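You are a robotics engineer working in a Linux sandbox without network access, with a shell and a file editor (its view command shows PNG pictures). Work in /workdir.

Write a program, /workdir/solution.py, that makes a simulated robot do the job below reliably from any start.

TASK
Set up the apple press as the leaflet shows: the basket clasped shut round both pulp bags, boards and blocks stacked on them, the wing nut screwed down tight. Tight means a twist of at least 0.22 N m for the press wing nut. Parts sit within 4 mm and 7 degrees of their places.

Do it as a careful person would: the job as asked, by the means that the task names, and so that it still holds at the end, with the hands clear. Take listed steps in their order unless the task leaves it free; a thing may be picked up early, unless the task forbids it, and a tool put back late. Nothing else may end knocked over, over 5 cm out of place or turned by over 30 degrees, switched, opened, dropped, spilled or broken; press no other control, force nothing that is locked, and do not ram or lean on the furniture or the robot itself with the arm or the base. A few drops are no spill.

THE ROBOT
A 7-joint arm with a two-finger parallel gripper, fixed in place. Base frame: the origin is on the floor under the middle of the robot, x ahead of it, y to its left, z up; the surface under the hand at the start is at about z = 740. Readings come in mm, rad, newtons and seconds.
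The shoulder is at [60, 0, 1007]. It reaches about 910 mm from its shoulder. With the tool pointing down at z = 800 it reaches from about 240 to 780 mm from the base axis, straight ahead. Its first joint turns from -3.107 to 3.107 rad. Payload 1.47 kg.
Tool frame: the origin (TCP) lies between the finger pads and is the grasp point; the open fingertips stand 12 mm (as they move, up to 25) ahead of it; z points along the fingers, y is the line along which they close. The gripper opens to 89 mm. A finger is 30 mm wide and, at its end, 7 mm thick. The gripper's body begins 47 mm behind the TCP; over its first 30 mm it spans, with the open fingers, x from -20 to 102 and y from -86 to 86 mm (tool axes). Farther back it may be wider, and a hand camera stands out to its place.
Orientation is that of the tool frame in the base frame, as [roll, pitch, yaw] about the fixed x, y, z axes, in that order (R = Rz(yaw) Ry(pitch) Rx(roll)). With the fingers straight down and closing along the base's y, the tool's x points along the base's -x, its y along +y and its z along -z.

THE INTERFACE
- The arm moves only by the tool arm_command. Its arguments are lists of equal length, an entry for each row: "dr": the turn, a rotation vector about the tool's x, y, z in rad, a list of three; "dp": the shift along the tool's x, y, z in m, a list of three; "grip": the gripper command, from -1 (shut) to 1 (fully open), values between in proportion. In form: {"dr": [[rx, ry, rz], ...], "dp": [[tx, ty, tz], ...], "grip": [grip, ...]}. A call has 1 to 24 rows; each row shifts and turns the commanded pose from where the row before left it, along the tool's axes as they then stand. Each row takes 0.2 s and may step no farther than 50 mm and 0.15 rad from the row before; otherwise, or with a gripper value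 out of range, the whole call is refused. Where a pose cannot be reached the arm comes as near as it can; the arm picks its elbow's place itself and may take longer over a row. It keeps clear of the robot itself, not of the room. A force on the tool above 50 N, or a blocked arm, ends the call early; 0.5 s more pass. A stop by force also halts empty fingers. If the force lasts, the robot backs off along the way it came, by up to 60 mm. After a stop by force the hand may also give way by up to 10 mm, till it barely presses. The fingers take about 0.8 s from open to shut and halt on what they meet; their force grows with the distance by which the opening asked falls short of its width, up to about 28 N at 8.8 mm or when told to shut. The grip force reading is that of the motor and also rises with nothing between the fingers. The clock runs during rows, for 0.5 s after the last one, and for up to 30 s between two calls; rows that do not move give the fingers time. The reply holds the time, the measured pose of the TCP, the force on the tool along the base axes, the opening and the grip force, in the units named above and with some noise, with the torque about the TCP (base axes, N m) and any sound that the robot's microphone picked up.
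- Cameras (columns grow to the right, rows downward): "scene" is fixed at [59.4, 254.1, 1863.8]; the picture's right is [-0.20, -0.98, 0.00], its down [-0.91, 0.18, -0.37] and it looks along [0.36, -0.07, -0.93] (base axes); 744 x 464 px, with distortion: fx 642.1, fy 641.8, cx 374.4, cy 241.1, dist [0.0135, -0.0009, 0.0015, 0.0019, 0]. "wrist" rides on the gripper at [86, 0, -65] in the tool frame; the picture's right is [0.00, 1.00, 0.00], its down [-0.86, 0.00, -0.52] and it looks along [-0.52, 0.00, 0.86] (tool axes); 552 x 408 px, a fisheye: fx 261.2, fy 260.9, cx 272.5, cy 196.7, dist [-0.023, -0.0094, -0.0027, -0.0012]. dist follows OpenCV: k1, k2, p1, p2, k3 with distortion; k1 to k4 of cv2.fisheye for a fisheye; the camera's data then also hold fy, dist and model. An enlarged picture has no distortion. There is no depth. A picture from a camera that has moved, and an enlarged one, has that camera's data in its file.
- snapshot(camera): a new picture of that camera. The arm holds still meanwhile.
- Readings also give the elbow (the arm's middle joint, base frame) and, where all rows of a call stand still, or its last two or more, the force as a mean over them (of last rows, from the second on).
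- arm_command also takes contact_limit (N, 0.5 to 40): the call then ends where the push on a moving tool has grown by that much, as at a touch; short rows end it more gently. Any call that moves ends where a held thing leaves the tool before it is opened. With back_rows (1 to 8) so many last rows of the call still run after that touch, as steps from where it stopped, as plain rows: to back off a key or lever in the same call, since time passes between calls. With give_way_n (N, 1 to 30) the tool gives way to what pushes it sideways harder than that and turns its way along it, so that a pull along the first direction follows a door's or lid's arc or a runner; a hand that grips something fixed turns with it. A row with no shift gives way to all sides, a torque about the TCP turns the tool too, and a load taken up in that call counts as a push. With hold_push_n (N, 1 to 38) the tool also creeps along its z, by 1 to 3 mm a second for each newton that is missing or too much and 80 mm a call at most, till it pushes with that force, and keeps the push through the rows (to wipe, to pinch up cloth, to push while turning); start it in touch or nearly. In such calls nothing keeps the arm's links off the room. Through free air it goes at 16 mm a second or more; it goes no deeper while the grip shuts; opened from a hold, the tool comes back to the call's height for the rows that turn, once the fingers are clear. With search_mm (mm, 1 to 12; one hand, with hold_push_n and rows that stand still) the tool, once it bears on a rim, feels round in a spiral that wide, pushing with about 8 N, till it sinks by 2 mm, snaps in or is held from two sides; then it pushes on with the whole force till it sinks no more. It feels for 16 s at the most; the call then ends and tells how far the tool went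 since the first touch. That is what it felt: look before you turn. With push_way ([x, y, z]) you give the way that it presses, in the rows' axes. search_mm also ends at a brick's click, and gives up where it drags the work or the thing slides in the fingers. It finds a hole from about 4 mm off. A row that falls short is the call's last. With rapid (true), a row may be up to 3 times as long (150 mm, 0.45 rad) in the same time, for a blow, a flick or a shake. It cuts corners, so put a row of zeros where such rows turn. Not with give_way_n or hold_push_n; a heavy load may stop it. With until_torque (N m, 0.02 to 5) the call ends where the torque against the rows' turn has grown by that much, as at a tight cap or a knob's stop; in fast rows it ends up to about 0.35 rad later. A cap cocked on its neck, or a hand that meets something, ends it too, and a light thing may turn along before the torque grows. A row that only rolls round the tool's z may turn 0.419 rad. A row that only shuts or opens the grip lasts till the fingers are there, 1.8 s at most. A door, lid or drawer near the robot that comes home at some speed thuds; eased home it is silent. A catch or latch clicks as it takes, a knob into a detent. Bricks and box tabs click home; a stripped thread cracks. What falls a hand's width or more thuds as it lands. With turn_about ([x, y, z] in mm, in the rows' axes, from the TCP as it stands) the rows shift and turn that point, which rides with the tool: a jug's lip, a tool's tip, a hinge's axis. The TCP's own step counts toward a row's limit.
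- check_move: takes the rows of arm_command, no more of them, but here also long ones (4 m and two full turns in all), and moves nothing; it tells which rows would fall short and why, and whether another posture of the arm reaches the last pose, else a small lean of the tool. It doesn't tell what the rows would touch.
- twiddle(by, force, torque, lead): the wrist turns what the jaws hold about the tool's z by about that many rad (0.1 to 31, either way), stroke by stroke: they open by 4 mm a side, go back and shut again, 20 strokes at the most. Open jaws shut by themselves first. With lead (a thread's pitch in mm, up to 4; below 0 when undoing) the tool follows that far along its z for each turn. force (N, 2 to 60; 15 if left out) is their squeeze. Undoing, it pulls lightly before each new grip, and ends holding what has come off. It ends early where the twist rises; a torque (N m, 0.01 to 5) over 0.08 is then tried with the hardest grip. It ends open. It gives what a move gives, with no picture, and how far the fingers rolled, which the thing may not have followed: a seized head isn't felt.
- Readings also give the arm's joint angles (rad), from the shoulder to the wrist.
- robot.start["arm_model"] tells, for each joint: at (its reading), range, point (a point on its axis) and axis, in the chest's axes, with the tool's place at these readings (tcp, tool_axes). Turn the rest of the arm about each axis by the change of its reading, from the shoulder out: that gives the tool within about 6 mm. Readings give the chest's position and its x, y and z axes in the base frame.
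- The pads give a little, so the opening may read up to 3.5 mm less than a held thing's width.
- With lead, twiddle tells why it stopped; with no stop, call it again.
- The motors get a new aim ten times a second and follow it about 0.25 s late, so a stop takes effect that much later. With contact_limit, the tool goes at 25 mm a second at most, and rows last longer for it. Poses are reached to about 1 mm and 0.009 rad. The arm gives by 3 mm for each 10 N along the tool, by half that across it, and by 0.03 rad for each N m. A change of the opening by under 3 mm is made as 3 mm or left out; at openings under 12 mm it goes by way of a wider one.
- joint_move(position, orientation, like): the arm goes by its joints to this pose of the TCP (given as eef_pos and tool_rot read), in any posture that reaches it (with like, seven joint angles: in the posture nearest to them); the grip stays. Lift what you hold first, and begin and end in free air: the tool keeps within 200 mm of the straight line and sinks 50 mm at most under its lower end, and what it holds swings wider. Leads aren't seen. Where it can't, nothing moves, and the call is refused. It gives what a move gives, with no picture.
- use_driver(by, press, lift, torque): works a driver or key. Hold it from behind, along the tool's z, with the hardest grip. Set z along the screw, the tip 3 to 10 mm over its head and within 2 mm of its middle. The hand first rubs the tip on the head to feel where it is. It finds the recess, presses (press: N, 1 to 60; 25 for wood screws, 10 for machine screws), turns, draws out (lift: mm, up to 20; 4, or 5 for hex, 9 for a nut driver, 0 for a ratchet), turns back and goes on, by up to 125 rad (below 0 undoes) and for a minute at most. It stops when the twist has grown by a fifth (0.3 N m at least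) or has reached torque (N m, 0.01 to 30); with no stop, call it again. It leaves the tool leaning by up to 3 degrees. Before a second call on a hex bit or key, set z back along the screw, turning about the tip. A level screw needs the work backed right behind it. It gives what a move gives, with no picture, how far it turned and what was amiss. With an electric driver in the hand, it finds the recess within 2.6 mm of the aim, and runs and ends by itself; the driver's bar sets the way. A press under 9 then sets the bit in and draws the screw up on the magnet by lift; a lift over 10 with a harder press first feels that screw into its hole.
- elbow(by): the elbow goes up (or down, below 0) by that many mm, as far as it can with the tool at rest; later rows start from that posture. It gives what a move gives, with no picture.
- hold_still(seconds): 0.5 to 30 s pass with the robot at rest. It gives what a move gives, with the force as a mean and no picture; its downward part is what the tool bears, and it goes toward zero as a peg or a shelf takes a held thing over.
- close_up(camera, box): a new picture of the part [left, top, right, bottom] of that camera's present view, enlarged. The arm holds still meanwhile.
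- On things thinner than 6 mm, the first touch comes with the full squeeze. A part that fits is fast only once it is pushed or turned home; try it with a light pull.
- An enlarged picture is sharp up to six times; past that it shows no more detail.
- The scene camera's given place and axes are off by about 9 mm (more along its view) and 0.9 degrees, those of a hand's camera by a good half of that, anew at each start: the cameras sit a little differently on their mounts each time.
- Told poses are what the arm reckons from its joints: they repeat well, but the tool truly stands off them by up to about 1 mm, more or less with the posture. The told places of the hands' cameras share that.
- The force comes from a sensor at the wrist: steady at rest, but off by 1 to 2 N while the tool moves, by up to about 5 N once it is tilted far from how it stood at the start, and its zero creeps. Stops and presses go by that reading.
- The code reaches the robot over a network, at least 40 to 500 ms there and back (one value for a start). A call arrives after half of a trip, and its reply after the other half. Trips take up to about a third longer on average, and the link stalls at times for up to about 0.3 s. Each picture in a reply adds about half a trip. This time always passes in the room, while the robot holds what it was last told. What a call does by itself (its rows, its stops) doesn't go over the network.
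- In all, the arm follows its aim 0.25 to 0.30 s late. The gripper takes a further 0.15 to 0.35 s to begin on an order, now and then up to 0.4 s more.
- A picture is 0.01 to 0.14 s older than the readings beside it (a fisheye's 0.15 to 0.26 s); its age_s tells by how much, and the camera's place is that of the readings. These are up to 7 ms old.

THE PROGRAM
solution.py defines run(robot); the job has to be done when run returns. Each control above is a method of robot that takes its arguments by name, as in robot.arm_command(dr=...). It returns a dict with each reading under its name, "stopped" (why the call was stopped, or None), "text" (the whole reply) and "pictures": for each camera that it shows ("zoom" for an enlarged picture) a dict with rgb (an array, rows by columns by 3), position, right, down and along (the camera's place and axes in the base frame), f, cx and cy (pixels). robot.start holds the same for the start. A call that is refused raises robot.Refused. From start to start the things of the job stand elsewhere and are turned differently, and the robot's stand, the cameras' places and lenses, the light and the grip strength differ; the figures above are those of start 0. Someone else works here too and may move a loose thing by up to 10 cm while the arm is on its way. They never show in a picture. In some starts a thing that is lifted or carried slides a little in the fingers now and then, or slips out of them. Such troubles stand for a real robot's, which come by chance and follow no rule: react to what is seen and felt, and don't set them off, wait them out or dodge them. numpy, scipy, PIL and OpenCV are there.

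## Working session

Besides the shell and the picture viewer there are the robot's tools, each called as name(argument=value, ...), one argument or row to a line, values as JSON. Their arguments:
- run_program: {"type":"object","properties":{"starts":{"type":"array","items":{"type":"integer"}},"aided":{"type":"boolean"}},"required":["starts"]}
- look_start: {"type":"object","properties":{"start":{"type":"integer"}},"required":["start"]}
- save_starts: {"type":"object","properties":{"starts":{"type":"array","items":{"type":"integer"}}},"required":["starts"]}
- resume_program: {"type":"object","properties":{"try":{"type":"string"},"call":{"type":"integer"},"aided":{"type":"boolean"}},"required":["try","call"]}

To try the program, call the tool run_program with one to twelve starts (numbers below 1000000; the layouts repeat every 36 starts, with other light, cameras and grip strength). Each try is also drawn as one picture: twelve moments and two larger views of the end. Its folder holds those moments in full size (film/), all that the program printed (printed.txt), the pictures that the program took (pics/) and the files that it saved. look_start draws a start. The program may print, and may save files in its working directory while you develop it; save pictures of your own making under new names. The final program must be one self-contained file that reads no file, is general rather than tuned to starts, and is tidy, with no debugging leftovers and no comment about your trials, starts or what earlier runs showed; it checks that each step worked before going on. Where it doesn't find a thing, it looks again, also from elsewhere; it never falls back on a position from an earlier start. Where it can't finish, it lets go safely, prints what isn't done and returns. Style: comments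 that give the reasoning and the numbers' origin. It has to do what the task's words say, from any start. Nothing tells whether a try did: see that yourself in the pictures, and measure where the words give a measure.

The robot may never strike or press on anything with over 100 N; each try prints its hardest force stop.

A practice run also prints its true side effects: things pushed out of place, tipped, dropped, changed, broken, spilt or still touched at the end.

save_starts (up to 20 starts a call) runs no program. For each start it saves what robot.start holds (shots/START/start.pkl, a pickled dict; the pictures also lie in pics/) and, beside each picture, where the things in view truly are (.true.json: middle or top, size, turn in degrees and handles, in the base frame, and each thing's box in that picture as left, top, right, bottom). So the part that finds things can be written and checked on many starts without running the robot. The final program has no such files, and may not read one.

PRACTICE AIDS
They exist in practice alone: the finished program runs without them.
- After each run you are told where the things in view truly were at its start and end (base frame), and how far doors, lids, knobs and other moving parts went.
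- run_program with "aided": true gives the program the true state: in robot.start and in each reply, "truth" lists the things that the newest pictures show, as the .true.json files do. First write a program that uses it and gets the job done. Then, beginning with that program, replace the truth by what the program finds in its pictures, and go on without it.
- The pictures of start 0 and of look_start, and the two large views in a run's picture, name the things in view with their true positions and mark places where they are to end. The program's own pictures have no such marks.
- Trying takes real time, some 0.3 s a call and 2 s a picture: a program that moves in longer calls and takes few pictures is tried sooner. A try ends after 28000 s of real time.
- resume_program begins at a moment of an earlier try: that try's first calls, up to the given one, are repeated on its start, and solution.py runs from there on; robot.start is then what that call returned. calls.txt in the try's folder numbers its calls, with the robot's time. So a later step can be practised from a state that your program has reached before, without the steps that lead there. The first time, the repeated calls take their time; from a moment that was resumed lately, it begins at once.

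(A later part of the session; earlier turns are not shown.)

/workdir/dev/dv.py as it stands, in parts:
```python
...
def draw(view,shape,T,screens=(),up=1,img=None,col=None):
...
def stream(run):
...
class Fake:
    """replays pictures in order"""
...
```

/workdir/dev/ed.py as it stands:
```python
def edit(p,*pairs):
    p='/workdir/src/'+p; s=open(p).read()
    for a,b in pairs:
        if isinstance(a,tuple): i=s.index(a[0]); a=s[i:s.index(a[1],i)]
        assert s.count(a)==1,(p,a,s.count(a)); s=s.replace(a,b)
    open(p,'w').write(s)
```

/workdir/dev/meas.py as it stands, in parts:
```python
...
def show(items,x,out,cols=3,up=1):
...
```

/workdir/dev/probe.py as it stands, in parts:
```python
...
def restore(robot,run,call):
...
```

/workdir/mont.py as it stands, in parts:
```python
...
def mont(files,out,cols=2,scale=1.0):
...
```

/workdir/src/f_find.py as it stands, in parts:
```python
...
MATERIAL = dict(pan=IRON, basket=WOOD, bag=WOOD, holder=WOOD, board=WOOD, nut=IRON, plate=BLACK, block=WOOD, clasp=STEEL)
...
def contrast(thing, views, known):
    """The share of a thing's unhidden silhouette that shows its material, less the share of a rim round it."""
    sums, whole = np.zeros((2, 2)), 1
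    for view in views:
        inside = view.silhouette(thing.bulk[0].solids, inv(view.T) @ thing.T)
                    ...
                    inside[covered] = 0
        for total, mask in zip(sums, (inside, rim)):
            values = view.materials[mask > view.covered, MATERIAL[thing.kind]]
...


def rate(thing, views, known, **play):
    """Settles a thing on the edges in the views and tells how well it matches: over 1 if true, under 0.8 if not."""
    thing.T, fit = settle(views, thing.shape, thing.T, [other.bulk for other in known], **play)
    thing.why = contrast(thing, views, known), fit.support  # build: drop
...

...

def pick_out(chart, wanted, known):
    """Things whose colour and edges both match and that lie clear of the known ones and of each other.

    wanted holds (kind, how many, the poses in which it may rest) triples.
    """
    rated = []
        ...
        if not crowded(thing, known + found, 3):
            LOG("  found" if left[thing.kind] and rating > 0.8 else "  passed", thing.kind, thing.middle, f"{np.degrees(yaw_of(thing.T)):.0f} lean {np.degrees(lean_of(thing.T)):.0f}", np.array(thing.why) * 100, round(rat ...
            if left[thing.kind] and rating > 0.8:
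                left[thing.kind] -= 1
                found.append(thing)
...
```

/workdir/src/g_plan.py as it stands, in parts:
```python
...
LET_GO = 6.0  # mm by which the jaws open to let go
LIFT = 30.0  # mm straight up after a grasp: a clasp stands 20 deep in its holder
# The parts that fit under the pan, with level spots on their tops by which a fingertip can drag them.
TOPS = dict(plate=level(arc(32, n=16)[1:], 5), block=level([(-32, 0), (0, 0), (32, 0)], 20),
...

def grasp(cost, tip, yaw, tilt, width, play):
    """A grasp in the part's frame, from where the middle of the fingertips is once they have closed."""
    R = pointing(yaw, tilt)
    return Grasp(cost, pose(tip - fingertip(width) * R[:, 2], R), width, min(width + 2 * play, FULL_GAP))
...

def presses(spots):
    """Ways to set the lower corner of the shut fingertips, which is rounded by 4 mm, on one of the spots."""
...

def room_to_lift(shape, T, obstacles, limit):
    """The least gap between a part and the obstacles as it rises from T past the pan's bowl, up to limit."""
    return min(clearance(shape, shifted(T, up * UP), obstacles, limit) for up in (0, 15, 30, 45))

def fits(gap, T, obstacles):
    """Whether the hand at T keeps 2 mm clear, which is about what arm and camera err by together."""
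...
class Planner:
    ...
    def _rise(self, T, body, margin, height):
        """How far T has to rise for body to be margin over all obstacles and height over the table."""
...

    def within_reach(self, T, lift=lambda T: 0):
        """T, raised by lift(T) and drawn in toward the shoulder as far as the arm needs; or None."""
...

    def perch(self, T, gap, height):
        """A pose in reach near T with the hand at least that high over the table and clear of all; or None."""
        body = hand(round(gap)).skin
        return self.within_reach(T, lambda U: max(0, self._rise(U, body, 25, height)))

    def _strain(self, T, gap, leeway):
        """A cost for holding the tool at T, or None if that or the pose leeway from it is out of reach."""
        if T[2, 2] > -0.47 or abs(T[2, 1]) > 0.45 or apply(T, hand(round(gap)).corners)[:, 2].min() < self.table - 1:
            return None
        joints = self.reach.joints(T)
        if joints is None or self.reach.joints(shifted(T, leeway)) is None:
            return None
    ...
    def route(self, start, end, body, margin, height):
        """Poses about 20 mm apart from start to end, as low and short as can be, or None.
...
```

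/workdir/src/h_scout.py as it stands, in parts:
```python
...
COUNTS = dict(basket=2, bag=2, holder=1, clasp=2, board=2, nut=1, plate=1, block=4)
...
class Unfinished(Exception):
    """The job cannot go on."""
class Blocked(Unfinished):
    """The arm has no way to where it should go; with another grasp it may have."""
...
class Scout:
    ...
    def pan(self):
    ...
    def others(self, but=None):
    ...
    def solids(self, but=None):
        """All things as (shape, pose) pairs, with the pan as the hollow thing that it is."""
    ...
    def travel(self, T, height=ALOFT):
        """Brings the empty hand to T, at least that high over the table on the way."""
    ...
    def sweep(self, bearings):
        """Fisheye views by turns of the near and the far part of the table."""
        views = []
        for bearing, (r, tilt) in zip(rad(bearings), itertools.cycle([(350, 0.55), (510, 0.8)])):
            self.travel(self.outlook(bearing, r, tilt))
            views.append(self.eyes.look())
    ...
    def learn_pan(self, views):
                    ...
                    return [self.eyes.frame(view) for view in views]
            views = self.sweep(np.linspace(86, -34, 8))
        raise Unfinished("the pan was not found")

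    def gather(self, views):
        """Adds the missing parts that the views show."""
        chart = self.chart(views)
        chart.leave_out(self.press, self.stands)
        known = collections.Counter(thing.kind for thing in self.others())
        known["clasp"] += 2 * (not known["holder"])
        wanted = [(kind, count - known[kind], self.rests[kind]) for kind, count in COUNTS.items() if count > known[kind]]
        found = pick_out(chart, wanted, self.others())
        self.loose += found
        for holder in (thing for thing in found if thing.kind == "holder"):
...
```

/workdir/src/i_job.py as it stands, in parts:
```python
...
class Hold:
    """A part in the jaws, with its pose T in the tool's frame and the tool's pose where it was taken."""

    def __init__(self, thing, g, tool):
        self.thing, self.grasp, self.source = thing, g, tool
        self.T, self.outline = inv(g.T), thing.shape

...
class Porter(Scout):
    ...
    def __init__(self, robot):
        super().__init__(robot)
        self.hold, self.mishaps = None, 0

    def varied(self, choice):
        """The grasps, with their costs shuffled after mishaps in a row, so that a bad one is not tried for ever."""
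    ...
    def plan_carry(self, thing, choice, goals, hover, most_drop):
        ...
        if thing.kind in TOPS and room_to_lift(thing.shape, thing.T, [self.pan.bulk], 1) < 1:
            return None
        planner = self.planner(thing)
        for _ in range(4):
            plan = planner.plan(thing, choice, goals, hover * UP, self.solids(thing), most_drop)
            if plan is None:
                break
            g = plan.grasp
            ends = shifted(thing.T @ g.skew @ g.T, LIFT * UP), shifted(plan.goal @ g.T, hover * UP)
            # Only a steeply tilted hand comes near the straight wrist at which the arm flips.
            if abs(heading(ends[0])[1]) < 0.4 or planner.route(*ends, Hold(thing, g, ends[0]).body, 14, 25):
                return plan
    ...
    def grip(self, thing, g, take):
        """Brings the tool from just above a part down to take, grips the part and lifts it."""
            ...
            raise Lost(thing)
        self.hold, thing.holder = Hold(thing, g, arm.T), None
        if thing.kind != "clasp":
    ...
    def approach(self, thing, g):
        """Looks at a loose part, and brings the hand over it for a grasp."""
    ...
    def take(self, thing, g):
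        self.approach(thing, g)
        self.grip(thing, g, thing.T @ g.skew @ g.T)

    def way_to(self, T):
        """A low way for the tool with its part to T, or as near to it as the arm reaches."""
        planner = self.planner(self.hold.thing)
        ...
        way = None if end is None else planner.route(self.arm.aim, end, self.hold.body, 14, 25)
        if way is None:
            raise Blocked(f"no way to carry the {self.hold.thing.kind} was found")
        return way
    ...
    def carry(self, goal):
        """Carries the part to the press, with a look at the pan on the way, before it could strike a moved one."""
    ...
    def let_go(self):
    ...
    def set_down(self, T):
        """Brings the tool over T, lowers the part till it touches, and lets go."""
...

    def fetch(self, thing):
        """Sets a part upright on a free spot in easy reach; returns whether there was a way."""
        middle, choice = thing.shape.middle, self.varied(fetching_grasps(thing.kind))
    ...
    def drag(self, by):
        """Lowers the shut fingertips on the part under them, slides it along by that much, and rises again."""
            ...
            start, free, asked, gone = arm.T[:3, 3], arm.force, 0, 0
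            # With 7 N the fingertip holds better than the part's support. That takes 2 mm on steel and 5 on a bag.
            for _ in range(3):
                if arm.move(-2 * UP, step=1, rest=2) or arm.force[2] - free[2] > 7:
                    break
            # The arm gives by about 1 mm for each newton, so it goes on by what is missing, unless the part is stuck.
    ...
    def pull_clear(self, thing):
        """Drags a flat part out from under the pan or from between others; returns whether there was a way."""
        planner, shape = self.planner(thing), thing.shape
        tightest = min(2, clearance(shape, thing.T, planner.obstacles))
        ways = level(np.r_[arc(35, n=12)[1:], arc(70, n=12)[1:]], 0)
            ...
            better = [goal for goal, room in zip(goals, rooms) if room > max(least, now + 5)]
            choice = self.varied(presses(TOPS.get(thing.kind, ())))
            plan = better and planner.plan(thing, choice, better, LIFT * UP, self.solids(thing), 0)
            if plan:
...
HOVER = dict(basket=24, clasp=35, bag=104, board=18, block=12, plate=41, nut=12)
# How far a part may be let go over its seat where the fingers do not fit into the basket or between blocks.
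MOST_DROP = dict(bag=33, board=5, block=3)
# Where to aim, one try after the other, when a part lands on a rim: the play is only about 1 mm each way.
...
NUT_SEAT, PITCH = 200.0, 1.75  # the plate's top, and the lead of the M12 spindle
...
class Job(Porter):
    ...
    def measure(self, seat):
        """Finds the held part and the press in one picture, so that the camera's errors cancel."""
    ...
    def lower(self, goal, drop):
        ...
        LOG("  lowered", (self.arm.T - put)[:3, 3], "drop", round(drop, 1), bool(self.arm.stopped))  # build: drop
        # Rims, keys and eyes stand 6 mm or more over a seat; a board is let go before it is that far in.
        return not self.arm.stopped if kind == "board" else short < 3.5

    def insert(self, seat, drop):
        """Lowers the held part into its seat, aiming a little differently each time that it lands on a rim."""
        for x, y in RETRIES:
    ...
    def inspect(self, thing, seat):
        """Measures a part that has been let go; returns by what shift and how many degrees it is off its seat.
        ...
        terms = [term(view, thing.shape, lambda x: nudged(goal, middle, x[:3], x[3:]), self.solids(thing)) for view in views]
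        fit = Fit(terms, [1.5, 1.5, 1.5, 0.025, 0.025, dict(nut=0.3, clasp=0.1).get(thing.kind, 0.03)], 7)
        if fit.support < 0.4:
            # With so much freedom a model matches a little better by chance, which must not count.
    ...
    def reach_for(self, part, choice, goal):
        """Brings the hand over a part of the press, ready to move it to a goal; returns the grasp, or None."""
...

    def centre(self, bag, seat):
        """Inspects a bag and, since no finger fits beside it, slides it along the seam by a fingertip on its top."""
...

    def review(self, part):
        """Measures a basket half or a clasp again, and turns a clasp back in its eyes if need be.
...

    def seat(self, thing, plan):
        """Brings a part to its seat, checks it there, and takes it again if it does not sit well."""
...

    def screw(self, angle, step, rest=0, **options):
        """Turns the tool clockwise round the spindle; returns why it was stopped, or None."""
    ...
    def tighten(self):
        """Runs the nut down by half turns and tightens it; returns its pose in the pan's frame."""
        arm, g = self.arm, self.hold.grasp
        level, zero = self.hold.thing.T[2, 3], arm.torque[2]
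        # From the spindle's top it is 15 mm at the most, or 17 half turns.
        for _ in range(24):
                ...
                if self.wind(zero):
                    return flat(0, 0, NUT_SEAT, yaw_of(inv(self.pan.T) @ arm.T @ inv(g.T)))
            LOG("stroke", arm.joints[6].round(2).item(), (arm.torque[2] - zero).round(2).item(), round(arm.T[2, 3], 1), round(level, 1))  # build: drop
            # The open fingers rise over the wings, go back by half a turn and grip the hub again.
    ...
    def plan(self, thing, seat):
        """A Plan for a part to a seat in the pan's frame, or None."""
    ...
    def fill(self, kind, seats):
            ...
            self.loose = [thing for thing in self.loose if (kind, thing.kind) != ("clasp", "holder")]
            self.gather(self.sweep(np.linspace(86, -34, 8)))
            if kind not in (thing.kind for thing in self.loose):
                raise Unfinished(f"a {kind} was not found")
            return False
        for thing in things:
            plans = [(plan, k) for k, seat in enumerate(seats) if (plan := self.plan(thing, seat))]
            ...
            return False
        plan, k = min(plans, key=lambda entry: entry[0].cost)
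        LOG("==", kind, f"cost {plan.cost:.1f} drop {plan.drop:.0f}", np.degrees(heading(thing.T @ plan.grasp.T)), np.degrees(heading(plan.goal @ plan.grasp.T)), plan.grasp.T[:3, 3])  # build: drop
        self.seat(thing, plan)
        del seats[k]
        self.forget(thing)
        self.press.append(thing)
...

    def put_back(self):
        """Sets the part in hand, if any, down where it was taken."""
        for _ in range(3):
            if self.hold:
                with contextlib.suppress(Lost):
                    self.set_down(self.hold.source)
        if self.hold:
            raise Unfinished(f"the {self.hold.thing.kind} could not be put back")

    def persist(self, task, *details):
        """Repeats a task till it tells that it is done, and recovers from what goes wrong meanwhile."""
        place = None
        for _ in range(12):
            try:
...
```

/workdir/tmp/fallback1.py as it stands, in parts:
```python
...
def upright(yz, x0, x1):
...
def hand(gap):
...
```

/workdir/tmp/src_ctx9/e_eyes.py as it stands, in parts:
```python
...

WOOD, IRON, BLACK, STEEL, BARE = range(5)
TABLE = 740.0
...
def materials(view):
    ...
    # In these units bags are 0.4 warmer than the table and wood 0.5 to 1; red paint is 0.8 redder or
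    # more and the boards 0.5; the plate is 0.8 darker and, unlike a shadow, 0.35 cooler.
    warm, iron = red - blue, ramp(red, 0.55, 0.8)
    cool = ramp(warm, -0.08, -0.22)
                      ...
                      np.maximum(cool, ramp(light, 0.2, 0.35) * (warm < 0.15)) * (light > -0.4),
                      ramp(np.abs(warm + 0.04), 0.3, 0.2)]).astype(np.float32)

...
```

```bash
cd /workdir && cp -r src tmp/src_ctx10 && cd dev && cat > e1.py <<'E'
from ed import edit
edit('e_eyes.py',
 ("WOOD, IRON, BLACK, STEEL, BARE = range(5)","WOOD, IRON, BLACK, STEEL, BARE, WARM_WOOD = range(6)"),
 ("""    # more and the boards 0.5; the plate is 0.8 darker and, unlike a shadow, 0.35 cooler.
""","""    # more and the boards 0.5; the plate is 0.8 darker and, unlike a shadow, 0.35 cooler. The table in
    # a stand's shade may be as warm as a bag, so wood is also told by a stricter measure.
"""),
 ("""                      ramp(np.abs(warm + 0.04), 0.3, 0.2)]).astype(np.float32)""",
  """                      ramp(np.abs(warm + 0.04), 0.3, 0.2), ramp(warm, 0.3, 0.48) * (1 - iron)]).astype(np.float32)"""))
edit('f_find.py',
 ("""    sums, whole = np.zeros((2, 2)), 1
""","""    channels = [WOOD, WARM_WOOD] if MATERIAL[thing.kind] == WOOD else [MATERIAL[thing.kind]]
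    sums, areas, whole = np.zeros((2, len(channels))), np.zeros(2), 1
"""),
 (("        for total, mask in zip(sums, (inside, rim)):","\n\ndef rate"),
  """        for k, mask in enumerate((inside, rim)):
            values = view.materials[mask > view.covered][:, channels]
            sums[k] += values.sum(0)
            areas[k] += len(values)
    # A small remnant proves nothing, so it counts as if half a silhouette had been looked at.
    return (sums[0] / max(areas[0], whole / 2) - sums[1] / (areas[1] + 1)).max()
"""),
 ("def pick_out(chart, wanted, known):","def pick_out(chart, wanted, known, least=0.8):"),
 ("""    wanted holds (kind, how many, the poses in which it may rest) triples.
""","""    wanted holds (kind, how many, the poses in which it may rest) triples; least is the rating that they need.
"""),
 ("""LOG("  found" if left[thing.kind] and rating > 0.8 else""","""LOG("  found" if left[thing.kind] and rating > least else"""),
 ("round(rating, 2)) if rating > 0.65 else 0","round(rating, 2)) if rating > least - 0.15 else 0"),
 ("            if left[thing.kind] and rating > 0.8:\n","            if left[thing.kind] and rating > least:\n"))
edit('h_scout.py',
 ('''        views = []
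        for bearing, (r, tilt) in zip(rad(bearings)''','''        views = []
        self.arm.jaws(FULL_GAP)
        for bearing, (r, tilt) in zip(rad(bearings)'''),
 ('''    def gather(self, views):
        """Adds the missing parts that the views show."""
''','''    def gather(self, views, kinds=tuple(COUNTS), least=0.8):
        """Adds the missing parts of some kinds that the views show."""
'''),
 ("""        wanted = [(kind, count - known[kind], self.rests[kind]) for kind, count in COUNTS.items() if count > known[kind]]
        found = pick_out(chart, wanted, self.others())
""","""        wanted = [(kind, COUNTS[kind] - known[kind], self.rests[kind]) for kind in kinds if COUNTS[kind] > known[kind]]
        found = pick_out(chart, wanted, self.others(), least)
"""))
edit('g_plan.py',
 (("# The parts that fit under the pan, with","\n\ndef grasp("),
  """# Spots by which a fingertip can drag the flat parts. Those of blocks and clasps lie on more than one face.
TOPS = dict(plate=level(arc(32, n=16)[1:], 5), nut=level([(0, 0)], 24), clasp=level([(2.5, 0), (-2.5, 0)], 37),
            board=level([(-36, 19), (0, 19), (0, 42), (36, 19)], 14),
            block=np.array([(x, y, z) for x in (-32, 0, 32) for y, z in ((0, 20), (12, 10), (-12, 10), (0, 0))]))
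"""),
 (("def presses(spots):","\n\ndef room_to_lift"),
  '''def presses(thing, spots):
    """Ways to set the shut fingertips' lower corner, rounded by 4 mm, on the highest of some spots of a part."""
    spots = apply(thing.T, spots)
    found = [grasp(0, spot + 4 * UP + pointing(yaw, tilt) @ (11 * np.sign(tilt), 0, 4), yaw, tilt, 0, 0)
             for spot in spots[spots[:, 2] > spots[:, 2].max() - 1]
             for yaw in rad(np.arange(0, 360, 30)) for tilt in rad([24, -24, 32, -32, 40, -40, 48])]
    return [g._replace(T=inv(thing.T) @ g.T) for g in found]
'''))
edit('i_job.py',
 ('''    """A part in the jaws, with its pose T in the tool's frame and the tool's pose where it was taken."""

    def __init__(self, thing, g, tool):
        self.thing, self.grasp, self.source = thing, g, tool
''','''    """A part in the jaws, with its pose T in the tool's frame."""

    def __init__(self, thing, g):
        self.thing, self.grasp = thing, g
'''),
 ("        self.hold, self.mishaps = None, 0\n","        self.hold, self.source, self.mishaps = None, None, 0\n"),
 ("Hold(thing, g, ends[0]).body","Hold(thing, g).body"),
 ("Hold(thing, g, arm.T), None","Hold(thing, g), None"),
 ("""        self.approach(thing, g)
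        self.grip(thing, g, thing.T @ g.skew @ g.T)
""","""        self.approach(thing, g)
        take = thing.T @ g.skew @ g.T
        self.source = take, thing.T
        self.grip(thing, g, take)
"""),
 (('''        """A low way for the tool with its part to T, or as near''',"        if way is None:\n            raise Blocked(f\"no way to carry"),
  '''        """A low way for the tool with its part to T."""
        way = self.planner(self.hold.thing).route(self.arm.aim, T, self.hold.body, 14, 25)
'''),
 ("""    def fetch(self, thing):
""",'''    def put_back(self):
        """Sets the part in hand, if any, down where it was taken."""
        for _ in range(3):
            if self.hold:
                thing = self.hold.thing
                with contextlib.suppress(Lost):
                    self.set_down(self.source[0])
                    thing.T = self.source[1]
        if self.hold:
            raise Unfinished(f"the {self.hold.thing.kind} could not be put back")

    def fetch(self, thing):
'''),
 (('''    def put_back(self):
        """Sets the part in hand, if any, down where it was taken."""
        for _ in range(3):
            if self.hold:
                with contextlib''',"    def persist("),""),
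 ("""            # With 7 N the fingertip holds better than the part's support. That takes 2 mm on steel and 5 on a bag.
            for _ in range(3):
                if arm.move(-2 * UP, step=1, rest=2) or arm.force[2] - free[2] > 7:
""","""            # With 6 N the fingertip holds better than the part's support. That takes 2 mm on steel and 4 on a bag.
            for _ in range(3):
                if arm.move(-2 * UP, step=1, rest=2) or arm.force[2] - free[2] > 6:
"""),
 ("            choice = self.varied(presses(TOPS.get(thing.kind, ())))\n",""),
 ("""        planner, shape = self.planner(thing), thing.shape
""","""        if thing.kind not in TOPS or thing.holder:
            return False
        planner, shape, choice = self.planner(thing), thing.shape, self.varied(presses(thing, TOPS[thing.kind]))
"""),
 ("MOST_DROP = dict(bag=33, board=5, block=3)","MOST_DROP = dict(bag=33, board=4.4, block=3)"),
 (("""        # Rims, keys and eyes stand 6 mm or more over a seat; a board""","\n    def insert"),
  """        # Rims, keys and eyes stand 6 mm or more over a seat.
        return short < 3.5
"""),
 ("""        fit = Fit(terms, [1.5, 1.5, 1.5, 0.025, 0.025, dict(nut=0.3, clasp=0.1).get(thing.kind, 0.03)], 7)
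""","""        # Little but its top shows of a bag, so its place is best told by taking it as upright.
        lean = 0.008 if thing.kind == "bag" else 0.025
        fit = Fit(terms, [1.7, 1.7, 1.5, lean, lean, dict(nut=0.3, clasp=0.1).get(thing.kind, 0.03)], 7)
"""),
 (("    def centre(self, bag, seat):","    def review("),
  '''    def centre(self, thing, seat):
        """Inspects a part and, since no finger fits beside a bag or board, slides those by a fingertip on top."""
        shift, turn = self.inspect(thing, seat)
        for _ in range(4):
            off, downhill = shift @ thing.T[:3, 0], thing.T[:3, 2] * (1, 1, 0)
            if thing.kind == "bag" and abs(off) > 1.8 and abs(shift[2]) < 3:
                # A bag has play along the seam, and goes a little farther than asked once it slides.
                by, spots = -0.7 * off * thing.T[:3, 0], [(12 * np.sign(off), 32, HEIGHT["bag"])]
            elif thing.kind == "board" and (norm(downhill) > 0.045 or shift[2] > 2.2):
                # A board that has caught on the rim, 6 mm up, leans by 4 to 8 degrees toward where it has to go.
                by, spots = (40 * downhill - shift) * (1, 1, 0), TOPS["board"]
            else:
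                break
            if not self.reach_for(thing, presses(thing, spots), shifted(thing.T, by)):
                break
            self.drag(by)
            shift, turn = self.inspect(thing, seat)
        return shift, turn

'''),
 (("    def seat(self, thing, plan):","    def screw("),
  '''    def waiting_place(self, thing, plan):
        """Where a part is brought first: beside its seat, as far as the hand has room and the arm reaches."""
        g, hover = plan.grasp, shifted(plan.goal, HOVER[thing.kind] * UP)
        outward = (apply(plan.goal, thing.shape.middle) - self.pan.T[:3, 3]) * (1, 1, 0)
        # A part for the spindle waits where the camera sees the spindle's top past it.
        outward = (hover @ g.T)[:3, 0] * (-1.4, -1.4, 0) if thing.kind in ("plate", "nut") else outward / norm(outward)
        for aside in (40, 25, 10, 0):
            T = shifted(hover, aside * outward + 8 * UP)
            if self.reach.comfortable(T @ g.T) and fits(g.width, T @ g.T, self.solids(thing)):
                return T
        return hover

    def put_in(self, thing, plan, aim):
        """Lowers a part to aim, in the pan's frame, and lets go; one that is not in hand is first lifted off its seat."""
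        g = plan.grasp
        try:
            if not self.hold:
                take = shifted(thing.T @ g.T, max(0, plan.drop - (thing.T - plan.goal)[2, 3]) * UP)
                self.arm.jaws(g.opening)
                self.travel(shifted(take, LIFT * UP), 0)
                self.grip(thing, g, take)
            # A board is lowered till the fingers touch the rim, so that it is deep enough not to catch on it.
            self.insert(aim, 0 if thing.kind == "board" else plan.drop)
        except (Lost, Blocked):
            # A part that has slipped out over its seat may well have landed in it.
            if self.hold:
                raise
            self.arm.jaws(g.width + LET_GO)
            self.arm.move(LIFT * UP, step=8)
            return
        if thing.kind == "nut":
            self.tighten()
        elif thing.kind == "bag":
            # A bag swings toward the off-centre grip as it leaves it, so it starts from the other side.
            self.arm.move(-2.5 * np.sign(g.T[0, 3]) * plan.goal[:3, 0], step=1, contact_limit=2)
        self.let_go()

    def seat(self, thing, plan):
        """Brings a part to its seat, checks it there, and takes it again if it does not sit well."""
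        kind = thing.kind
        seat = aim = inv(self.pan.T) @ plan.goal
        self.take(thing, plan.grasp)
        self.carry(self.waiting_place(thing, plan))
        for _ in range(3):
            self.put_in(thing, plan, aim)
            if kind == "nut":
                seat = flat(0, 0, NUT_SEAT, yaw_of(inv(self.pan.T) @ thing.T))
            shift, turn = self.centre(thing, seat)
            # Only blocks lie free, and so are held to half the 4 mm allowed; the others are guided by their seats.
            good = norm(shift[:2]) < (2 if kind == "block" else 3.3) and abs(shift[2]) < 3 and turn < 4.5
            # A bag that is down in the basket is out of the fingers' reach.
            if good or kind == "nut" or plan.drop - shift[2] > 6:
                break
            if kind == "block" and norm(shift) < 5:
                aim = shifted(aim, -0.5 * (inv(self.pan.T)[:3, :3] @ shift) * (1, 1, 0))
        if abs(shift[2]) > 5:
            raise Unfinished(f"a {kind} is not down in its place")
        thing.seat = seat
        if norm(shift) > 4 or turn > 7:
            self.faults.append(f"a {kind} sits {norm(shift):.1f} mm and {turn:.0f} degrees off its place")

'''),
 ('''        """Runs the nut down by half turns and tightens it; returns its pose in the pan's frame."""
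        arm, g = self.arm, self.hold.grasp
        level, zero = self.hold.thing.T[2, 3], arm.torque[2]
''','''        """Runs the nut down by half turns and tightens it."""
        arm, nut, g = self.arm, self.hold.thing, self.hold.grasp
        level, zero = nut.T[2, 3], arm.torque[2]
'''),
 ("""                    return flat(0, 0, NUT_SEAT, yaw_of(inv(self.pan.T) @ arm.T @ inv(g.T)))
""","""                    nut.T = arm.T @ inv(g.T)
                    return
"""),
 ("""            self.gather(self.sweep(np.linspace(86, -34, 8)))
            if kind not in (thing.kind for thing in self.loose):
                raise Unfinished(f"a {kind} was not found")
            return False
""","""            views = self.sweep(np.linspace(86, -34, 8))
            # If nothing matches well, the next best gets a look from near by.
            for kinds, least in ((COUNTS, 0.8), (("holder", kind) if kind == "clasp" else (kind,), 0.6)):
                self.gather(views, kinds, least)
                if kind in (thing.kind for thing in self.loose):
                    return False
            raise Unfinished(f"a {kind} was not found")
"""),
 ("""        plan, k = min(plans, key=lambda entry: entry[0].cost)
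""","""        plan, k = min(plans, key=lambda entry: entry[0].cost)
        # Near the end of the arm's reach, only weak and slanting grasps also suit the seat.
        if plan.cost > 4.3 and norm((thing.middle - self.reach.shoulder)[:2]) > 680 and self.fetch(thing):
            return False
"""))
edit('d_arm.py',
 ("""        return None


class Arm:""",'''        return None

    def comfortable(self, T):
        """Whether T is in reach with a little to spare."""
        return self.slack(T) > 12 and self.joints(T, 0.05) is not None


class Arm:'''))
edit('g_plan.py',
 (("    def within_reach(self, T, lift=lambda T: 0):","    def _strain("),
  '''    def perch(self, T, gap, height):
        """A pose near T with the hand clear of all and that high over the table, drawn in till it is in reach."""
        body, bearing = hand(round(gap)).skin, self.reach.bearing(T[:3, 3])
        for inward in range(0, 300, 10):
            U = shifted(T, -inward * np.array([np.cos(bearing), np.sin(bearing), 0]))
            U = shifted(U, max(0, self._rise(U, body, 25, height)) * UP)
            if self.reach.comfortable(U):
                return U
        return None

'''))
E
python e1.py && grep -n "within_reach\|\.source\|TOPS" ../src/*.py | cut -c1-150; sed -n 1,60p ../src/a_geometry.py
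```

```text
../src/g_plan.py:13:TOPS = dict(plate=level(arc(32, n=16)[1:], 5), nut=level([(0, 0)], 24), clasp=level([(2.5, 0), (-2.5, 0)], 37),
../src/i_job.py:49:        self.hold, self.source, self.mishaps = None, None, 0
../src/i_job.py:58:        if thing.kind in TOPS and room_to_lift(thing.shape, thing.T, [self.pan.bulk], 1) < 1:
../src/i_job.py:125:        self.source = take, thing.T
../src/i_job.py:174:                    self.set_down(self.source[0])
../src/i_job.py:175:                    thing.T = self.source[1]
../src/i_job.py:217:        if thing.kind not in TOPS or thing.holder:
../src/i_job.py:219:        planner, shape, choice = self.planner(thing), thing.shape, self.varied(presses(thing, TOPS[thing.kind]))
../src/i_job.py:387:                by, spots = (40 * downhill - shift) * (1, 1, 0), TOPS["board"]
import collections
import contextlib
import copy
import functools
import itertools

import numpy as np
import cv2
from scipy.spatial import ConvexHull, KDTree
from scipy.spatial.transform import Rotation

inv = np.linalg.inv
norm = np.linalg.norm
rad = np.radians
UP = np.array([0.0, 0.0, 1.0])


# ---------------------------------------------------------------- poses (4 x 4, mm)

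def pose(place=(0, 0, 0), turn=(0, 0, 0)):
    """A pose from a place and either a rotation vector or a rotation matrix."""
    T = np.eye(4)
    T[:3, :3] = turn if np.ndim(turn) == 2 else Rotation.from_rotvec(turn).as_matrix()
    T[:3, 3] = place
    return T


def flat(x, y, z, yaw=0.0):
    return pose((x, y, z), (0, 0, yaw))


def apply(T, points):
    return np.asarray(points, float) @ T[:3, :3].T + T[:3, 3]


def shifted(T, by):
    return pose(by) @ T


def turn_of(T):
    return Rotation.from_matrix(T[:3, :3]).as_rotvec()


def yaw_of(T):
    return np.arctan2(T[1, 0], T[0, 0])


def lean_of(T):
    return np.arccos(np.clip(T[2, 2], -1, 1))


def wrap(angle):
    return (angle + np.pi) % (2 * np.pi) - np.pi


def nudged(T, pivot, shift, turn):
    """T turned about a pivot and shifted, both in the frame that T is given in."""
    return pose(pivot + shift, turn) @ shifted(T, -pivot)
```

```bash
cd /workdir/dev && python - <<'E'
from ed import edit
edit('i_job.py',
 ("""                take = shifted(thing.T @ g.T, max(0, plan.drop - (thing.T - plan.goal)[2, 3]) * UP)
""","""                too_high = (thing.middle - apply(plan.goal, thing.shape.middle))[2]
                take = shifted(thing.T @ g.T, max(0, plan.drop - too_high) * UP)
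"""))
E
sed -i "s/^for run,ck,kind,ns in.*/for run,ck,kind,ns in(('042_start44',184,'clasp',()),('037_start23',430,'plate',range(132,140))):/" t33.py
OMP_NUM_THREADS=1 python t33.py 2>&1 | tail -14 | cut -c1-200 &
OMP_NUM_THREADS=1 python t32.py 042_start54 042_start44 042_start37 042_start39 037_start20 2>&1 | tail; wait; grep -n "checkpoint\|^== " ../runs/042_start39/log.txt | sed -n 10,18p | cut -c1-60
```

```text
042_start44 [ 551.  -247.6  741. ] 347 room 30
 plans [None] 1s
== fetch drag clasp [60.6 35.   0. ] 35 cost 1.2 [60. 24.] [-29.6  -0.2  35.2]
3s
  found plate [355.1 -16.6 747.5] -0 lean 0 [85.2 57.7] 1.26
037_start23 [355.1 -16.6 747.5] 104 room -8.27159577154282
 plans [None] 0s
== fetch drag plate [-35.   60.6   0. ] 5 cost 4.9 [-60.  48.] [-16.1  36.3  30.8]
57s
042_start54 pan [(array([2., 1.]), array([0.9, 0.4]))] 13 15 missing [] new [('basket', array([596., 385.])), ('bag', array([613., 578.]))] min rate 0.91 55s
042_start44 pan [(array([2., 2.]), array([0.8, 0.4]))] 15 14 missing [('block', array([ 612., -109.]))] new [] min rate 0.87 52s
042_start37 pan [(array([0., 2.]), array([0.8, 0.4]))] 15 15 missing [] new [] min rate 0.92 55s
042_start39 pan [(array([2., 2.]), array([0.8, 0.4]))] 15 15 missing [] new [] min rate 1.12 72s
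037_start20 pan [(array([0., 2.]), array([0.8, 0.4]))] 15 15 missing [] new [] min rate 1.06 67s
191:== bag cost 2.5 drop 23 [48.7  8. ] [-91.2   8. ] [28.3 
243:checkpoint 176
244:== bag cost 2.5 drop 23 [84.3  8. ] [88.9  8. ] [28.3 29
298:checkpoint 215
299:== board cost 0.8 drop 5 [-78.3  15. ] [-91.5  15. ] [-2
348:checkpoint 253
352:== board cost 0.9 drop 3 [54.2  8. ] [-91.5   8. ] [-28.
395:checkpoint 289
396:== board cost 1.5 drop 5 [52.7  9.8] [-91.3   8. ] [-28.
```

```bash
cd /workdir/dev && sed 's/^quiet()/quiet(print)/' t32.py > t32v.py && OMP_NUM_THREADS=1 python t32v.py 042_start44 2>&1 | tail -24 | cut -c1-160; echo "042_start44 184" > resume.txt
```

```text
  found pan [562.6 101.4 865.6] -2 lean 0 [84.2 38.5] 1.11
  found board [413.9 257.9 745.7] -155 lean 0 [96.  71.7] 1.46
  found board [403.1 490.2 745.7] 165 lean 0 [95.4 65.6] 1.41
  found bag [563.3 592.  784.5] -21 lean 0 [89.4 62.7] 1.33
  found block [510.8 -42.9 748.7] -26 lean 0 [81.3 56.8] 1.21
  found block [ 473.2 -138.3  748.7] -112 lean 0 [77.3 53.1] 1.14
  found plate [383.3 -75.  747.2] 1 lean 0 [73.6 56. ] 1.13
  found block [ 497.9 -286.6  748.7] 58 lean 0 [70.3 59.1] 1.12
  found bag [425.8 660.3 784.5] 10 lean 0 [65.7 63.1] 1.1
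  found basket [631.1 346.9 786.2] -96 lean 0 [84.9 33.8] 1.09
  found nut [ 418.  -360.7  751.2] -88 lean 0 [69.  47.8] 1.02
  found basket [320.2 105.8 786.2] 160 lean 0 [76.1 36.8] 1.02
  found holder [ 574.  -320.7  751.2] 97 lean 0 [59.4 39.6] 0.87
  passed board [ 621.1 -100.7  745.7] -32 lean 0 [60.  24.2] 0.77
  passed block [ 251.3 -289.8  748.7] 90 lean 0 [48.5 34.9] 0.73
  passed block [250.5 232.6 748.7] -90 lean 0 [46.4 28.2] 0.66
042_start44 pan [(array([2., 2.]), array([0.8, 0.4]))] 15 14 missing [('block', array([ 612., -109.]))] new [] min rate 0.87 57s
```

```bash
cd /workdir/dev && cat > t40.py <<'E'
exec(open('t32.py').read().split("    old=job.loose")[0]+"""
    old=job.loose; job.loose=[]
    chart=job.chart(views); chart.leave_out(job.press,job.stands)
    for k,T in enumerate(chart.candidates('block',np.eye(4),30)):
        th=Thing('block',T); vs=steepest(views,th.middle,3); c=contrast(th,vs,job.others()); m=th.middle
        print(k,m[:2],round(np.degrees(yaw_of(T))),round(c,2),crowded(th,job.others(),8),(round(rate(th,vs,job.others()),2),th.middle[:2],round(np.degrees(yaw_of(th.T)))) if norm(m[:2]-(612,-109))<40 else '')
    print(ns,[v.number for v in steepest(views,np.array([612,-109,750]),3)])
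    mont([v.rgb for v in steepest(views,np.array([612,-109,750]),3)],'/workdir/tmp/a.png',3)
""")
E
OMP_NUM_THREADS=1 python t40.py 042_start44 2>&1 | tail -32 | cut -c1-160
```

```text
0 [ 474.3 -139.7] -112 0.76 False 
1 [ 499.3 -287.2] 56 0.68 False 
2 [419.3 500.3] -16 0.47 False 
3 [416.8 275.3] 24 0.42 False 
4 [391.8 507.8] 168 0.42 False 
5 [ 256.8 -287.2] 88 0.33 False 
6 [396.8 265.3] -152 0.42 False 
7 [511.8 -47.2] -24 0.66 False 
8 [256.8 232.8] -88 0.36 False 
9 [359.3  85.3] 40 0.39 False 
10 [379.3 490.3] 128 0.39 False 
11 [421.8 480.3] 24 0.49 False 
12 [399.3 247.8] -8 0.53 False 
13 [431.8 262.8] -120 0.5 False 
14 [ 254.3 -367.2] -88 0.28 False 
15 [ 564.3 -349.7] -80 0.38 False 
16 [ 256.8 -424.7] -88 0.22 False 
17 [ 254.3 -322.2] 88 0.29 False 
18 [ 254.3 -392.2] -88 0.28 False 
19 [ 256.8 -439.7] -88 0.22 False 
20 [ 589.3 -329.7] 96 0.32 False 
21 [399.3 477.8] -16 0.32 False 
22 [ 614.3 -114.7] 152 0.49 False (np.float64(1.09), array([ 611.7, -108.9]), 149)
23 [ 601.8 -107.2] 144 0.44 False (np.float64(1.09), array([ 611.6, -108.8]), 149)
24 [649.3  57.8] 56 0.09 False 
25 [ 561.8 -322.2] 96 0.3 False 
26 [634.3  40.3] -136 0.11 False 
27 [ 589.3 -344.7] 96 0.32 False 
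28 [544.3 582.8] -32 0.23 False 
29 [281.8 117.8] 112 0.24 False 
[4, 5, 6, 7, 8, 9, 10, 11, 12] [None, None, None]
```

resume_program(
  try="042_start44",
  call=184,
  aided=true,
)

```text
start 44: the program ran to its end; ended at 1189 s after 217 calls; force stops 0; side effects: none; picture: runs/043_start44/film.png
truly, at the start (base frame, mm): press pan middle [551.0, 100.0, 847.0], turned -90.0 degrees; basket half middle [318.0, 104.0, 787.0], turned 160.0 degrees; steel clasp middle [570.0, -312.0, 769.0], turned -83.0 degrees; apple pulp bag middle [425.0, 658.0, 784.0], turned 10.0 degrees; half-moon board middle [413.0, 256.0, 747.0], turned -155.0 degrees; basket half middle [629.0, 345.0, 787.0], turned -95.0 degrees; steel clasp middle [576.0, -361.0, 769.0], turned -83.0 degrees; apple pulp bag middle [562.0, 589.0, 784.0], turned -21.0 degrees; half-moon board middle [402.0, 488.0, 747.0], turned 166.0 degrees; press block middle [508.0, -43.0, 750.0], turned -26.0 degrees; press block middle [495.0, -285.0, 750.0], turned 58.0 degrees; press block middle [609.0, -108.0, 750.0], turned -32.0 degrees; press block middle [470.0, -138.0, 750.0], turned 68.0 degrees; thrust plate middle [381.0, -74.0, 748.0], turned -69.0 degrees; press wing nut middle [416.0, -359.0, 752.0], turned 92.0 degrees; clasp holder middle [573.0, -335.0, 752.0], turned -83.0 degrees
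truly, at the end (base frame, mm): press pan middle [551.0, 100.0, 847.0], turned -90.0 degrees; basket half middle [592.0, 100.0, 829.0], turned -90.0 degrees; steel clasp middle [551.0, -245.0, 742.0], turned -116.0 degrees; apple pulp bag middle [425.0, 658.0, 784.0], turned 10.0 degrees; half-moon board middle [413.0, 256.0, 747.0], turned -155.0 degrees; basket half middle [528.0, 100.0, 829.0], turned 90.0 degrees; steel clasp middle [560.0, 28.0, 863.0], turned -90.0 degrees; apple pulp bag middle [562.0, 589.0, 784.0], turned -21.0 degrees; half-moon board middle [402.0, 488.0, 747.0], turned 166.0 degrees; press block middle [508.0, -43.0, 750.0], turned -26.0 degrees; press block middle [493.0, -287.0, 750.0], turned 58.0 degrees; press block middle [609.0, -108.0, 750.0], turned -32.0 degrees; press block middle [470.0, -138.0, 750.0], turned 68.0 degrees; thrust plate middle [381.0, -74.0, 748.0], turned -69.0 degrees; press wing nut middle [416.0, -359.0, 752.0], turned 92.0 degrees; clasp holder middle [573.0, -335.0, 752.0], turned -83.0 degrees
Stopped, since too much went wrong in one step.
FINAL half(0,1,0,0d) clasp(273,-9,-121,-26d)!! bag(558,105,-42,-80d)!! board(156,116,-130,-65d)!! half(0,1,0,0d) clasp(0,0,0,0d) bag(-489,-28,-42,69d)!! board(388,127,-130,76d)!! block(122,-52,-144,-26d)!! block(366,-67,-144,58d)!! block(187,49,-144,-32d)!! block(217,-90,-144,68d)!! plate(174,-179,-184,0d)!! nut(459,-144,-200,0d)!!
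Not done: 1 x clasp not in place
Not done: 2 x bag not in place
Not done: 2 x board not in place
Not done: 2 x block not in place
Not done: 2 x block not in place
Not done: 1 x plate not in place
Not done: 1 x nut not in place
```

```bash
cd /workdir && : > dev/resume.txt; head -60 runs/043_start44/log.txt | cut -c1-200; python dev/ev.py 043_start44
```

```text
checkpoint 184
== fetch drag clasp [60.6 35.   0. ] 35 cost 1.2 [60. 24.] [-29.6  -0.2  35.2]
    550.4 [ 559.3  167.7 1024.3] F [-0.1 -0.1 -0.4] T [ 1. -2.  2.] gap 0.0 q3,7 [-0.4  2. ]  
    557.2 [ 542.3 -259.5 1001.8] F [ 0.1 -0.2 -0.1] T [ 4. -2.  1.] gap 0.0 q3,7 [-1.8 -1.4]  
    558.8 [ 542.3 -260.6 1002. ] F [-0.   0.1 -0.4] T [ 4. -4.  1.] gap 0.0 q3,7 [-1.8 -1.4]  
  press [562.4 104.1 739.3] [1.9 4.6 0.1 0. ] 0.47 n177
sight clasp [ 550.5 -245.7  741. ] [-0.4  1.9  0. ] 0.03 0.43
    #0 err clasp [-0.5 -0.7 -1. ] y-11.5 lean 90.0/90
LOST clasp Lost(<f_find.Thing object at 0x7fbcc835fe70>)
    561.8 [ 542.4 -260.1 1032.4] F [-0.1 -0.1 -0.3] T [ 5. -3.  1.] gap 0.0 q3,7 [-1.8 -1.4]  
    567.9 [ 528.4    0.6 1160.1] F [-0.1  0.2 -0.3] T [ 0. -3.  1.] gap 0.0 q3,7 [-0.5  0.1]  
    569.6 [ 530.1   -0.4 1159.8] F [ 0.1 -0.2 -0.2] T [ 2. -1.  3.] gap 0.0 q3,7 [-0. -0.]  
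unwound [ 0.  -0.2 -0.   1.8 -0.   1.2 -0. ]
    572.1 [ 530.1   -0.4 1159.9] F [ 0.   0.  -0.3] T [ 1. -2.  3.] gap 88.8 q3,7 [-0.  0.]  
    578.4 [ 542.1 -344.  1030.4] F [ 0.   0.1 -0.6] T [-1.  0.  2.] gap 88.8 q3,7 [-0.3  1. ]  
    579.6 [ 542.  -344.1 1030.3] F [-0.1  0.1 -0.6] T [ 0. -1.  2.] gap 88.8 q3,7 [-0.3  1. ]  
    584.7 [ 639.7 -289.6 1030.3] F [-0.   0.  -0.5] T [ 1. -3.  2.] gap 88.8 q3,7 [-0.1 -0. ]  
    589.9 [ 623.8 -178.6 1029.9] F [-0.1 -0.1 -0.5] T [ 3. -2.  1.] gap 88.8 q3,7 [ 0.1 -1. ]  
  press [559.7 100.7 738.7] [-0.7  1.2 -0.6  0. ] 0.43 n529
  passed clasp [ 551.2 -246.3  741. ] -129 lean 90 [45.2 38.8] 0.72
checkpoint 199
    599.9 [ 623.8 -178.6 1029.9] F [-0.1 -0.2 -0.5] T [ 3. -1.  1.] gap 88.8 q3,7 [ 0.1 -1. ]  
    607.0 [ 311.1  126.6 1032.7] F [-0.1  0.  -0.5] T [ 4. -4.  2.] gap 88.8 q3,7 [ 0.3 -1.2]  
    612.0 [  84.2  349.2 1099.5] F [-0.5 -0.5 -0.2] T [10. -5. -2.] gap 88.8 q3,7 [ 0.6 -0.8]  
    618.5 [ 243.8  476.1 1099.5] F [-0.3 -0.2 -0.2] T [ 8. -7. -1.] gap 88.8 q3,7 [ 0.5 -0.4]  
    624.4 [ 276.6  274.6 1099.5] F [-0.3 -0.5 -0.4] T [ 6. -7.  2.] gap 88.8 q3,7 [ 0.3 -0.3]  
    630.2 [ 479.5  290.3 1099.6] F [-0.2 -0.  -0.5] T [ 7. -9.  0.] gap 88.8 q3,7 [ 0.4 -0.3]  
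    636.0 [ 393.1  105.1 1099.1] F [-0.4 -0.2 -0.7] T [  3. -12.   0.] gap 88.8 q3,7 [ 0.2 -0.2]  
    641.8 [ 569.4    3.1 1098.9] F [-0.1 -0.  -0.7] T [  3. -14.   2.] gap 88.8 q3,7 [ 0.2 -0.1]  
    647.7 [ 394.6 -101.3 1099.6] F [-0.3  0.1 -0.7] T [-2. -8.  1.] gap 88.8 q3,7 [ 0. -0.]  
    653.5 [ 482.3 -284.1 1099.8] F [-0.1  0.  -0.8] T [ -5. -12.   0.] gap 88.8 q3,7 [-0.  0.]  
  found holder [ 575.5 -335.9  751.2] 97 lean 0 [79.2 63.5] 1.24
checkpoint 217
== clasp cost 0.0 drop 0 [-83.2   0. ] [89.9  0. ] [-0.  -0.  65.1]
    660.2 [ 482.3 -284.1 1099.8] F [-0.   0.  -0.9] T [ -5. -12.   0.] gap 33.5 q3,7 [-0.  0.]  
    666.5 [ 584.3 -402.2  997.3] F [-0.1 -0.1 -0.6] T [ 4. -2.  3.] gap 33.5 q3,7 [0.1 0.8]  
  press [562.6  99.7 739.2] [ 2.2  0.2 -0.   0. ] 0.63 n77
sight holder [ 574.  -337.1  751.2] [-1.6 -1.1  0. ] 0.90 0.76
    #12 err holder [ 1.  -2.1 -0.8] y-0.2 lean 0.0/0
    671.2 [ 571.3 -311.   837.5] F [-0.2 -0.1 -0.6] T [ 3. -5.  2.] gap 33.5 q3,7 [0.2 1. ]  
sight holder [ 573.1 -335.2  751.2] [-0.9  1.9  0. ] 0.88 0.73
    #13 err holder [ 0.1 -0.2 -0.8] y-0.1 lean 0.0/0
    673.2 [ 569.9 -309.1  837.8] F [-0.3 -0.2 -0.6] T [ 5. -4.  2.] gap 33.5 q3,7 [0.2 1. ]  
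    675.9 [ 570.2 -309.8  807.3] F [-0.3 -0.1 -0.5] T [ 1. -4.  2.] gap 33.5 q3,7 [0.2 1. ]  
    677.9 [ 570.2 -309.8  807.4] F [-0.2 -0.1 -0.6] T [ 1. -2.  2.] gap 0.0 q3,7 [0.2 1. ]  
    679.9 [ 570.2 -309.8  807.4] F [-0.2 -0.1 -0.6] T [ 1. -2.  2.] gap 34.1 q3,7 [0.2 1. ]  
LOST clasp Lost(<f_find.Thing object at 0x7fbcc8121850>)
    681.8 [ 570.1 -309.3  837.5] F [-0.3 -0.1 -0.7] T [ 3. -4.  1.] gap 34.1 q3,7 [0.2 1. ]  
    684.2 [ 570.1 -309.3  837.4] F [-0.2 -0.  -0.7] T [ 1. -4.  1.] gap 88.8 q3,7 [0.2 1. ]  
    688.3 [ 553.4 -406.6 1029.3] F [-0.2 -0.1 -0.6] T [-1. -1.  2.] gap 88.8 q3,7 [0.1 1.1]  
    693.1 [ 622.9 -340.7 1030.8] F [-0.1  0.1 -0.7] T [ 0. -4.  2.] gap 88.8 q3,7 [0.3 0.1]  
    697.9 [ 648.4 -248.1 1028.7] F [-0.2 -0.1 -0.6] T [ 3. -4.  2.] gap 88.8 q3,7 [ 0.5 -0.9]  
  press [559.3 104.1 737. ] [-1.2  4.6 -2.3 -0. ] 0.48 n378
checkpoint 234
== clasp cost 0.3 drop 0 [96.9  0. ] [89.9  0. ] [ 0.   0.  65.1]
    703.7 [ 648.3 -248.2 1028.9] F [-0.3 -0.  -0.6] T [ 2. -3.  3.] gap 33.5 q3,7 [ 0.5 -0.9]  
    707.7 [ 565.6 -268.5  998.5] F [-0.3 -0.  -0.5] T [ 0. -5.  2.] gap 33.5 q3,7 [ 0.8 -2. ]  
  press [560.5  99.5 739.2] [0. 0. 0. 0.] 0.00 n0
sight holder [ 572.5 -335.1  751.2] [-1.7  0.9  0. ] 0.93 0.72
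    #17 err holder [-0.5 -0.1 -0.8] y-0.3 lean 0.0/0
043_start44 
FETCH drag sight c0.03 s0.43 LOST clasp |clasp LOST clasp |clasp sight c0.33 s0.71 LOST clasp |clasp LOST clasp |clasp LOST clasp |clasp LOST clasp |clasp LOST clasp |clasp LOST clasp
```

```bash
cd /workdir/dev && cat > t41.py <<'E'
from dv import *
import i_job,probe,ov
from i_job import *
run='043_start44'; P=stream(run); F=ov.fits(run); job=probe.restore(None,'042_start44',184); ims=[];ms=[]
th=[t for t in job.loose if t.kind=='clasp'][0]
for n in (0,1,2,3):
    f=Fake(run); v=View(P[n]); job.arm.T=P[n]['arm']; job.arm.gap=P[n]['gap']; v=job.eyes._view(P[n])
    u,w=v.pixels(apply(inv(v.T),[th.middle]))[0].astype(int); r=45
    im=draw(v,th.shape,inv(v.T)@th.T,up=5); a=cv2.resize(v.rgb,None,fx=5,fy=5,interpolation=cv2.INTER_CUBIC); m=cv2.resize((v.materials[...,[WOOD,STEEL,BLACK]]*255).astype(np.uint8),None,fx=5,fy=5,interpolation=0)
    cut=lambda x:x[(w-r)*5:(w+r)*5,(u-r)*5:(u+r)*5]
    ims+=[cut(a)]; ms+=[cut(m)]
    t=v.tones-v.bare; uu,ww=v.pixels(apply(inv(v.T),[(543,-256,745)]))[0].astype(int); print(n,t[ww,uu],v.bare)
mont(ims+ms,'/workdir/tmp/a.png',4)
E
python t41.py
```

```text
0 [-0.   0.   0.1] [ 4.9  0.2 -0.3]
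1 [-0.5  0.1  0.1] [ 5.   0.2 -0.2]
2 [-0.  -0.   0.2] [ 4.8  0.2 -0.2]
3 [ 0.4 -0.1  0.2] [ 4.8  0.2 -0.3]
```

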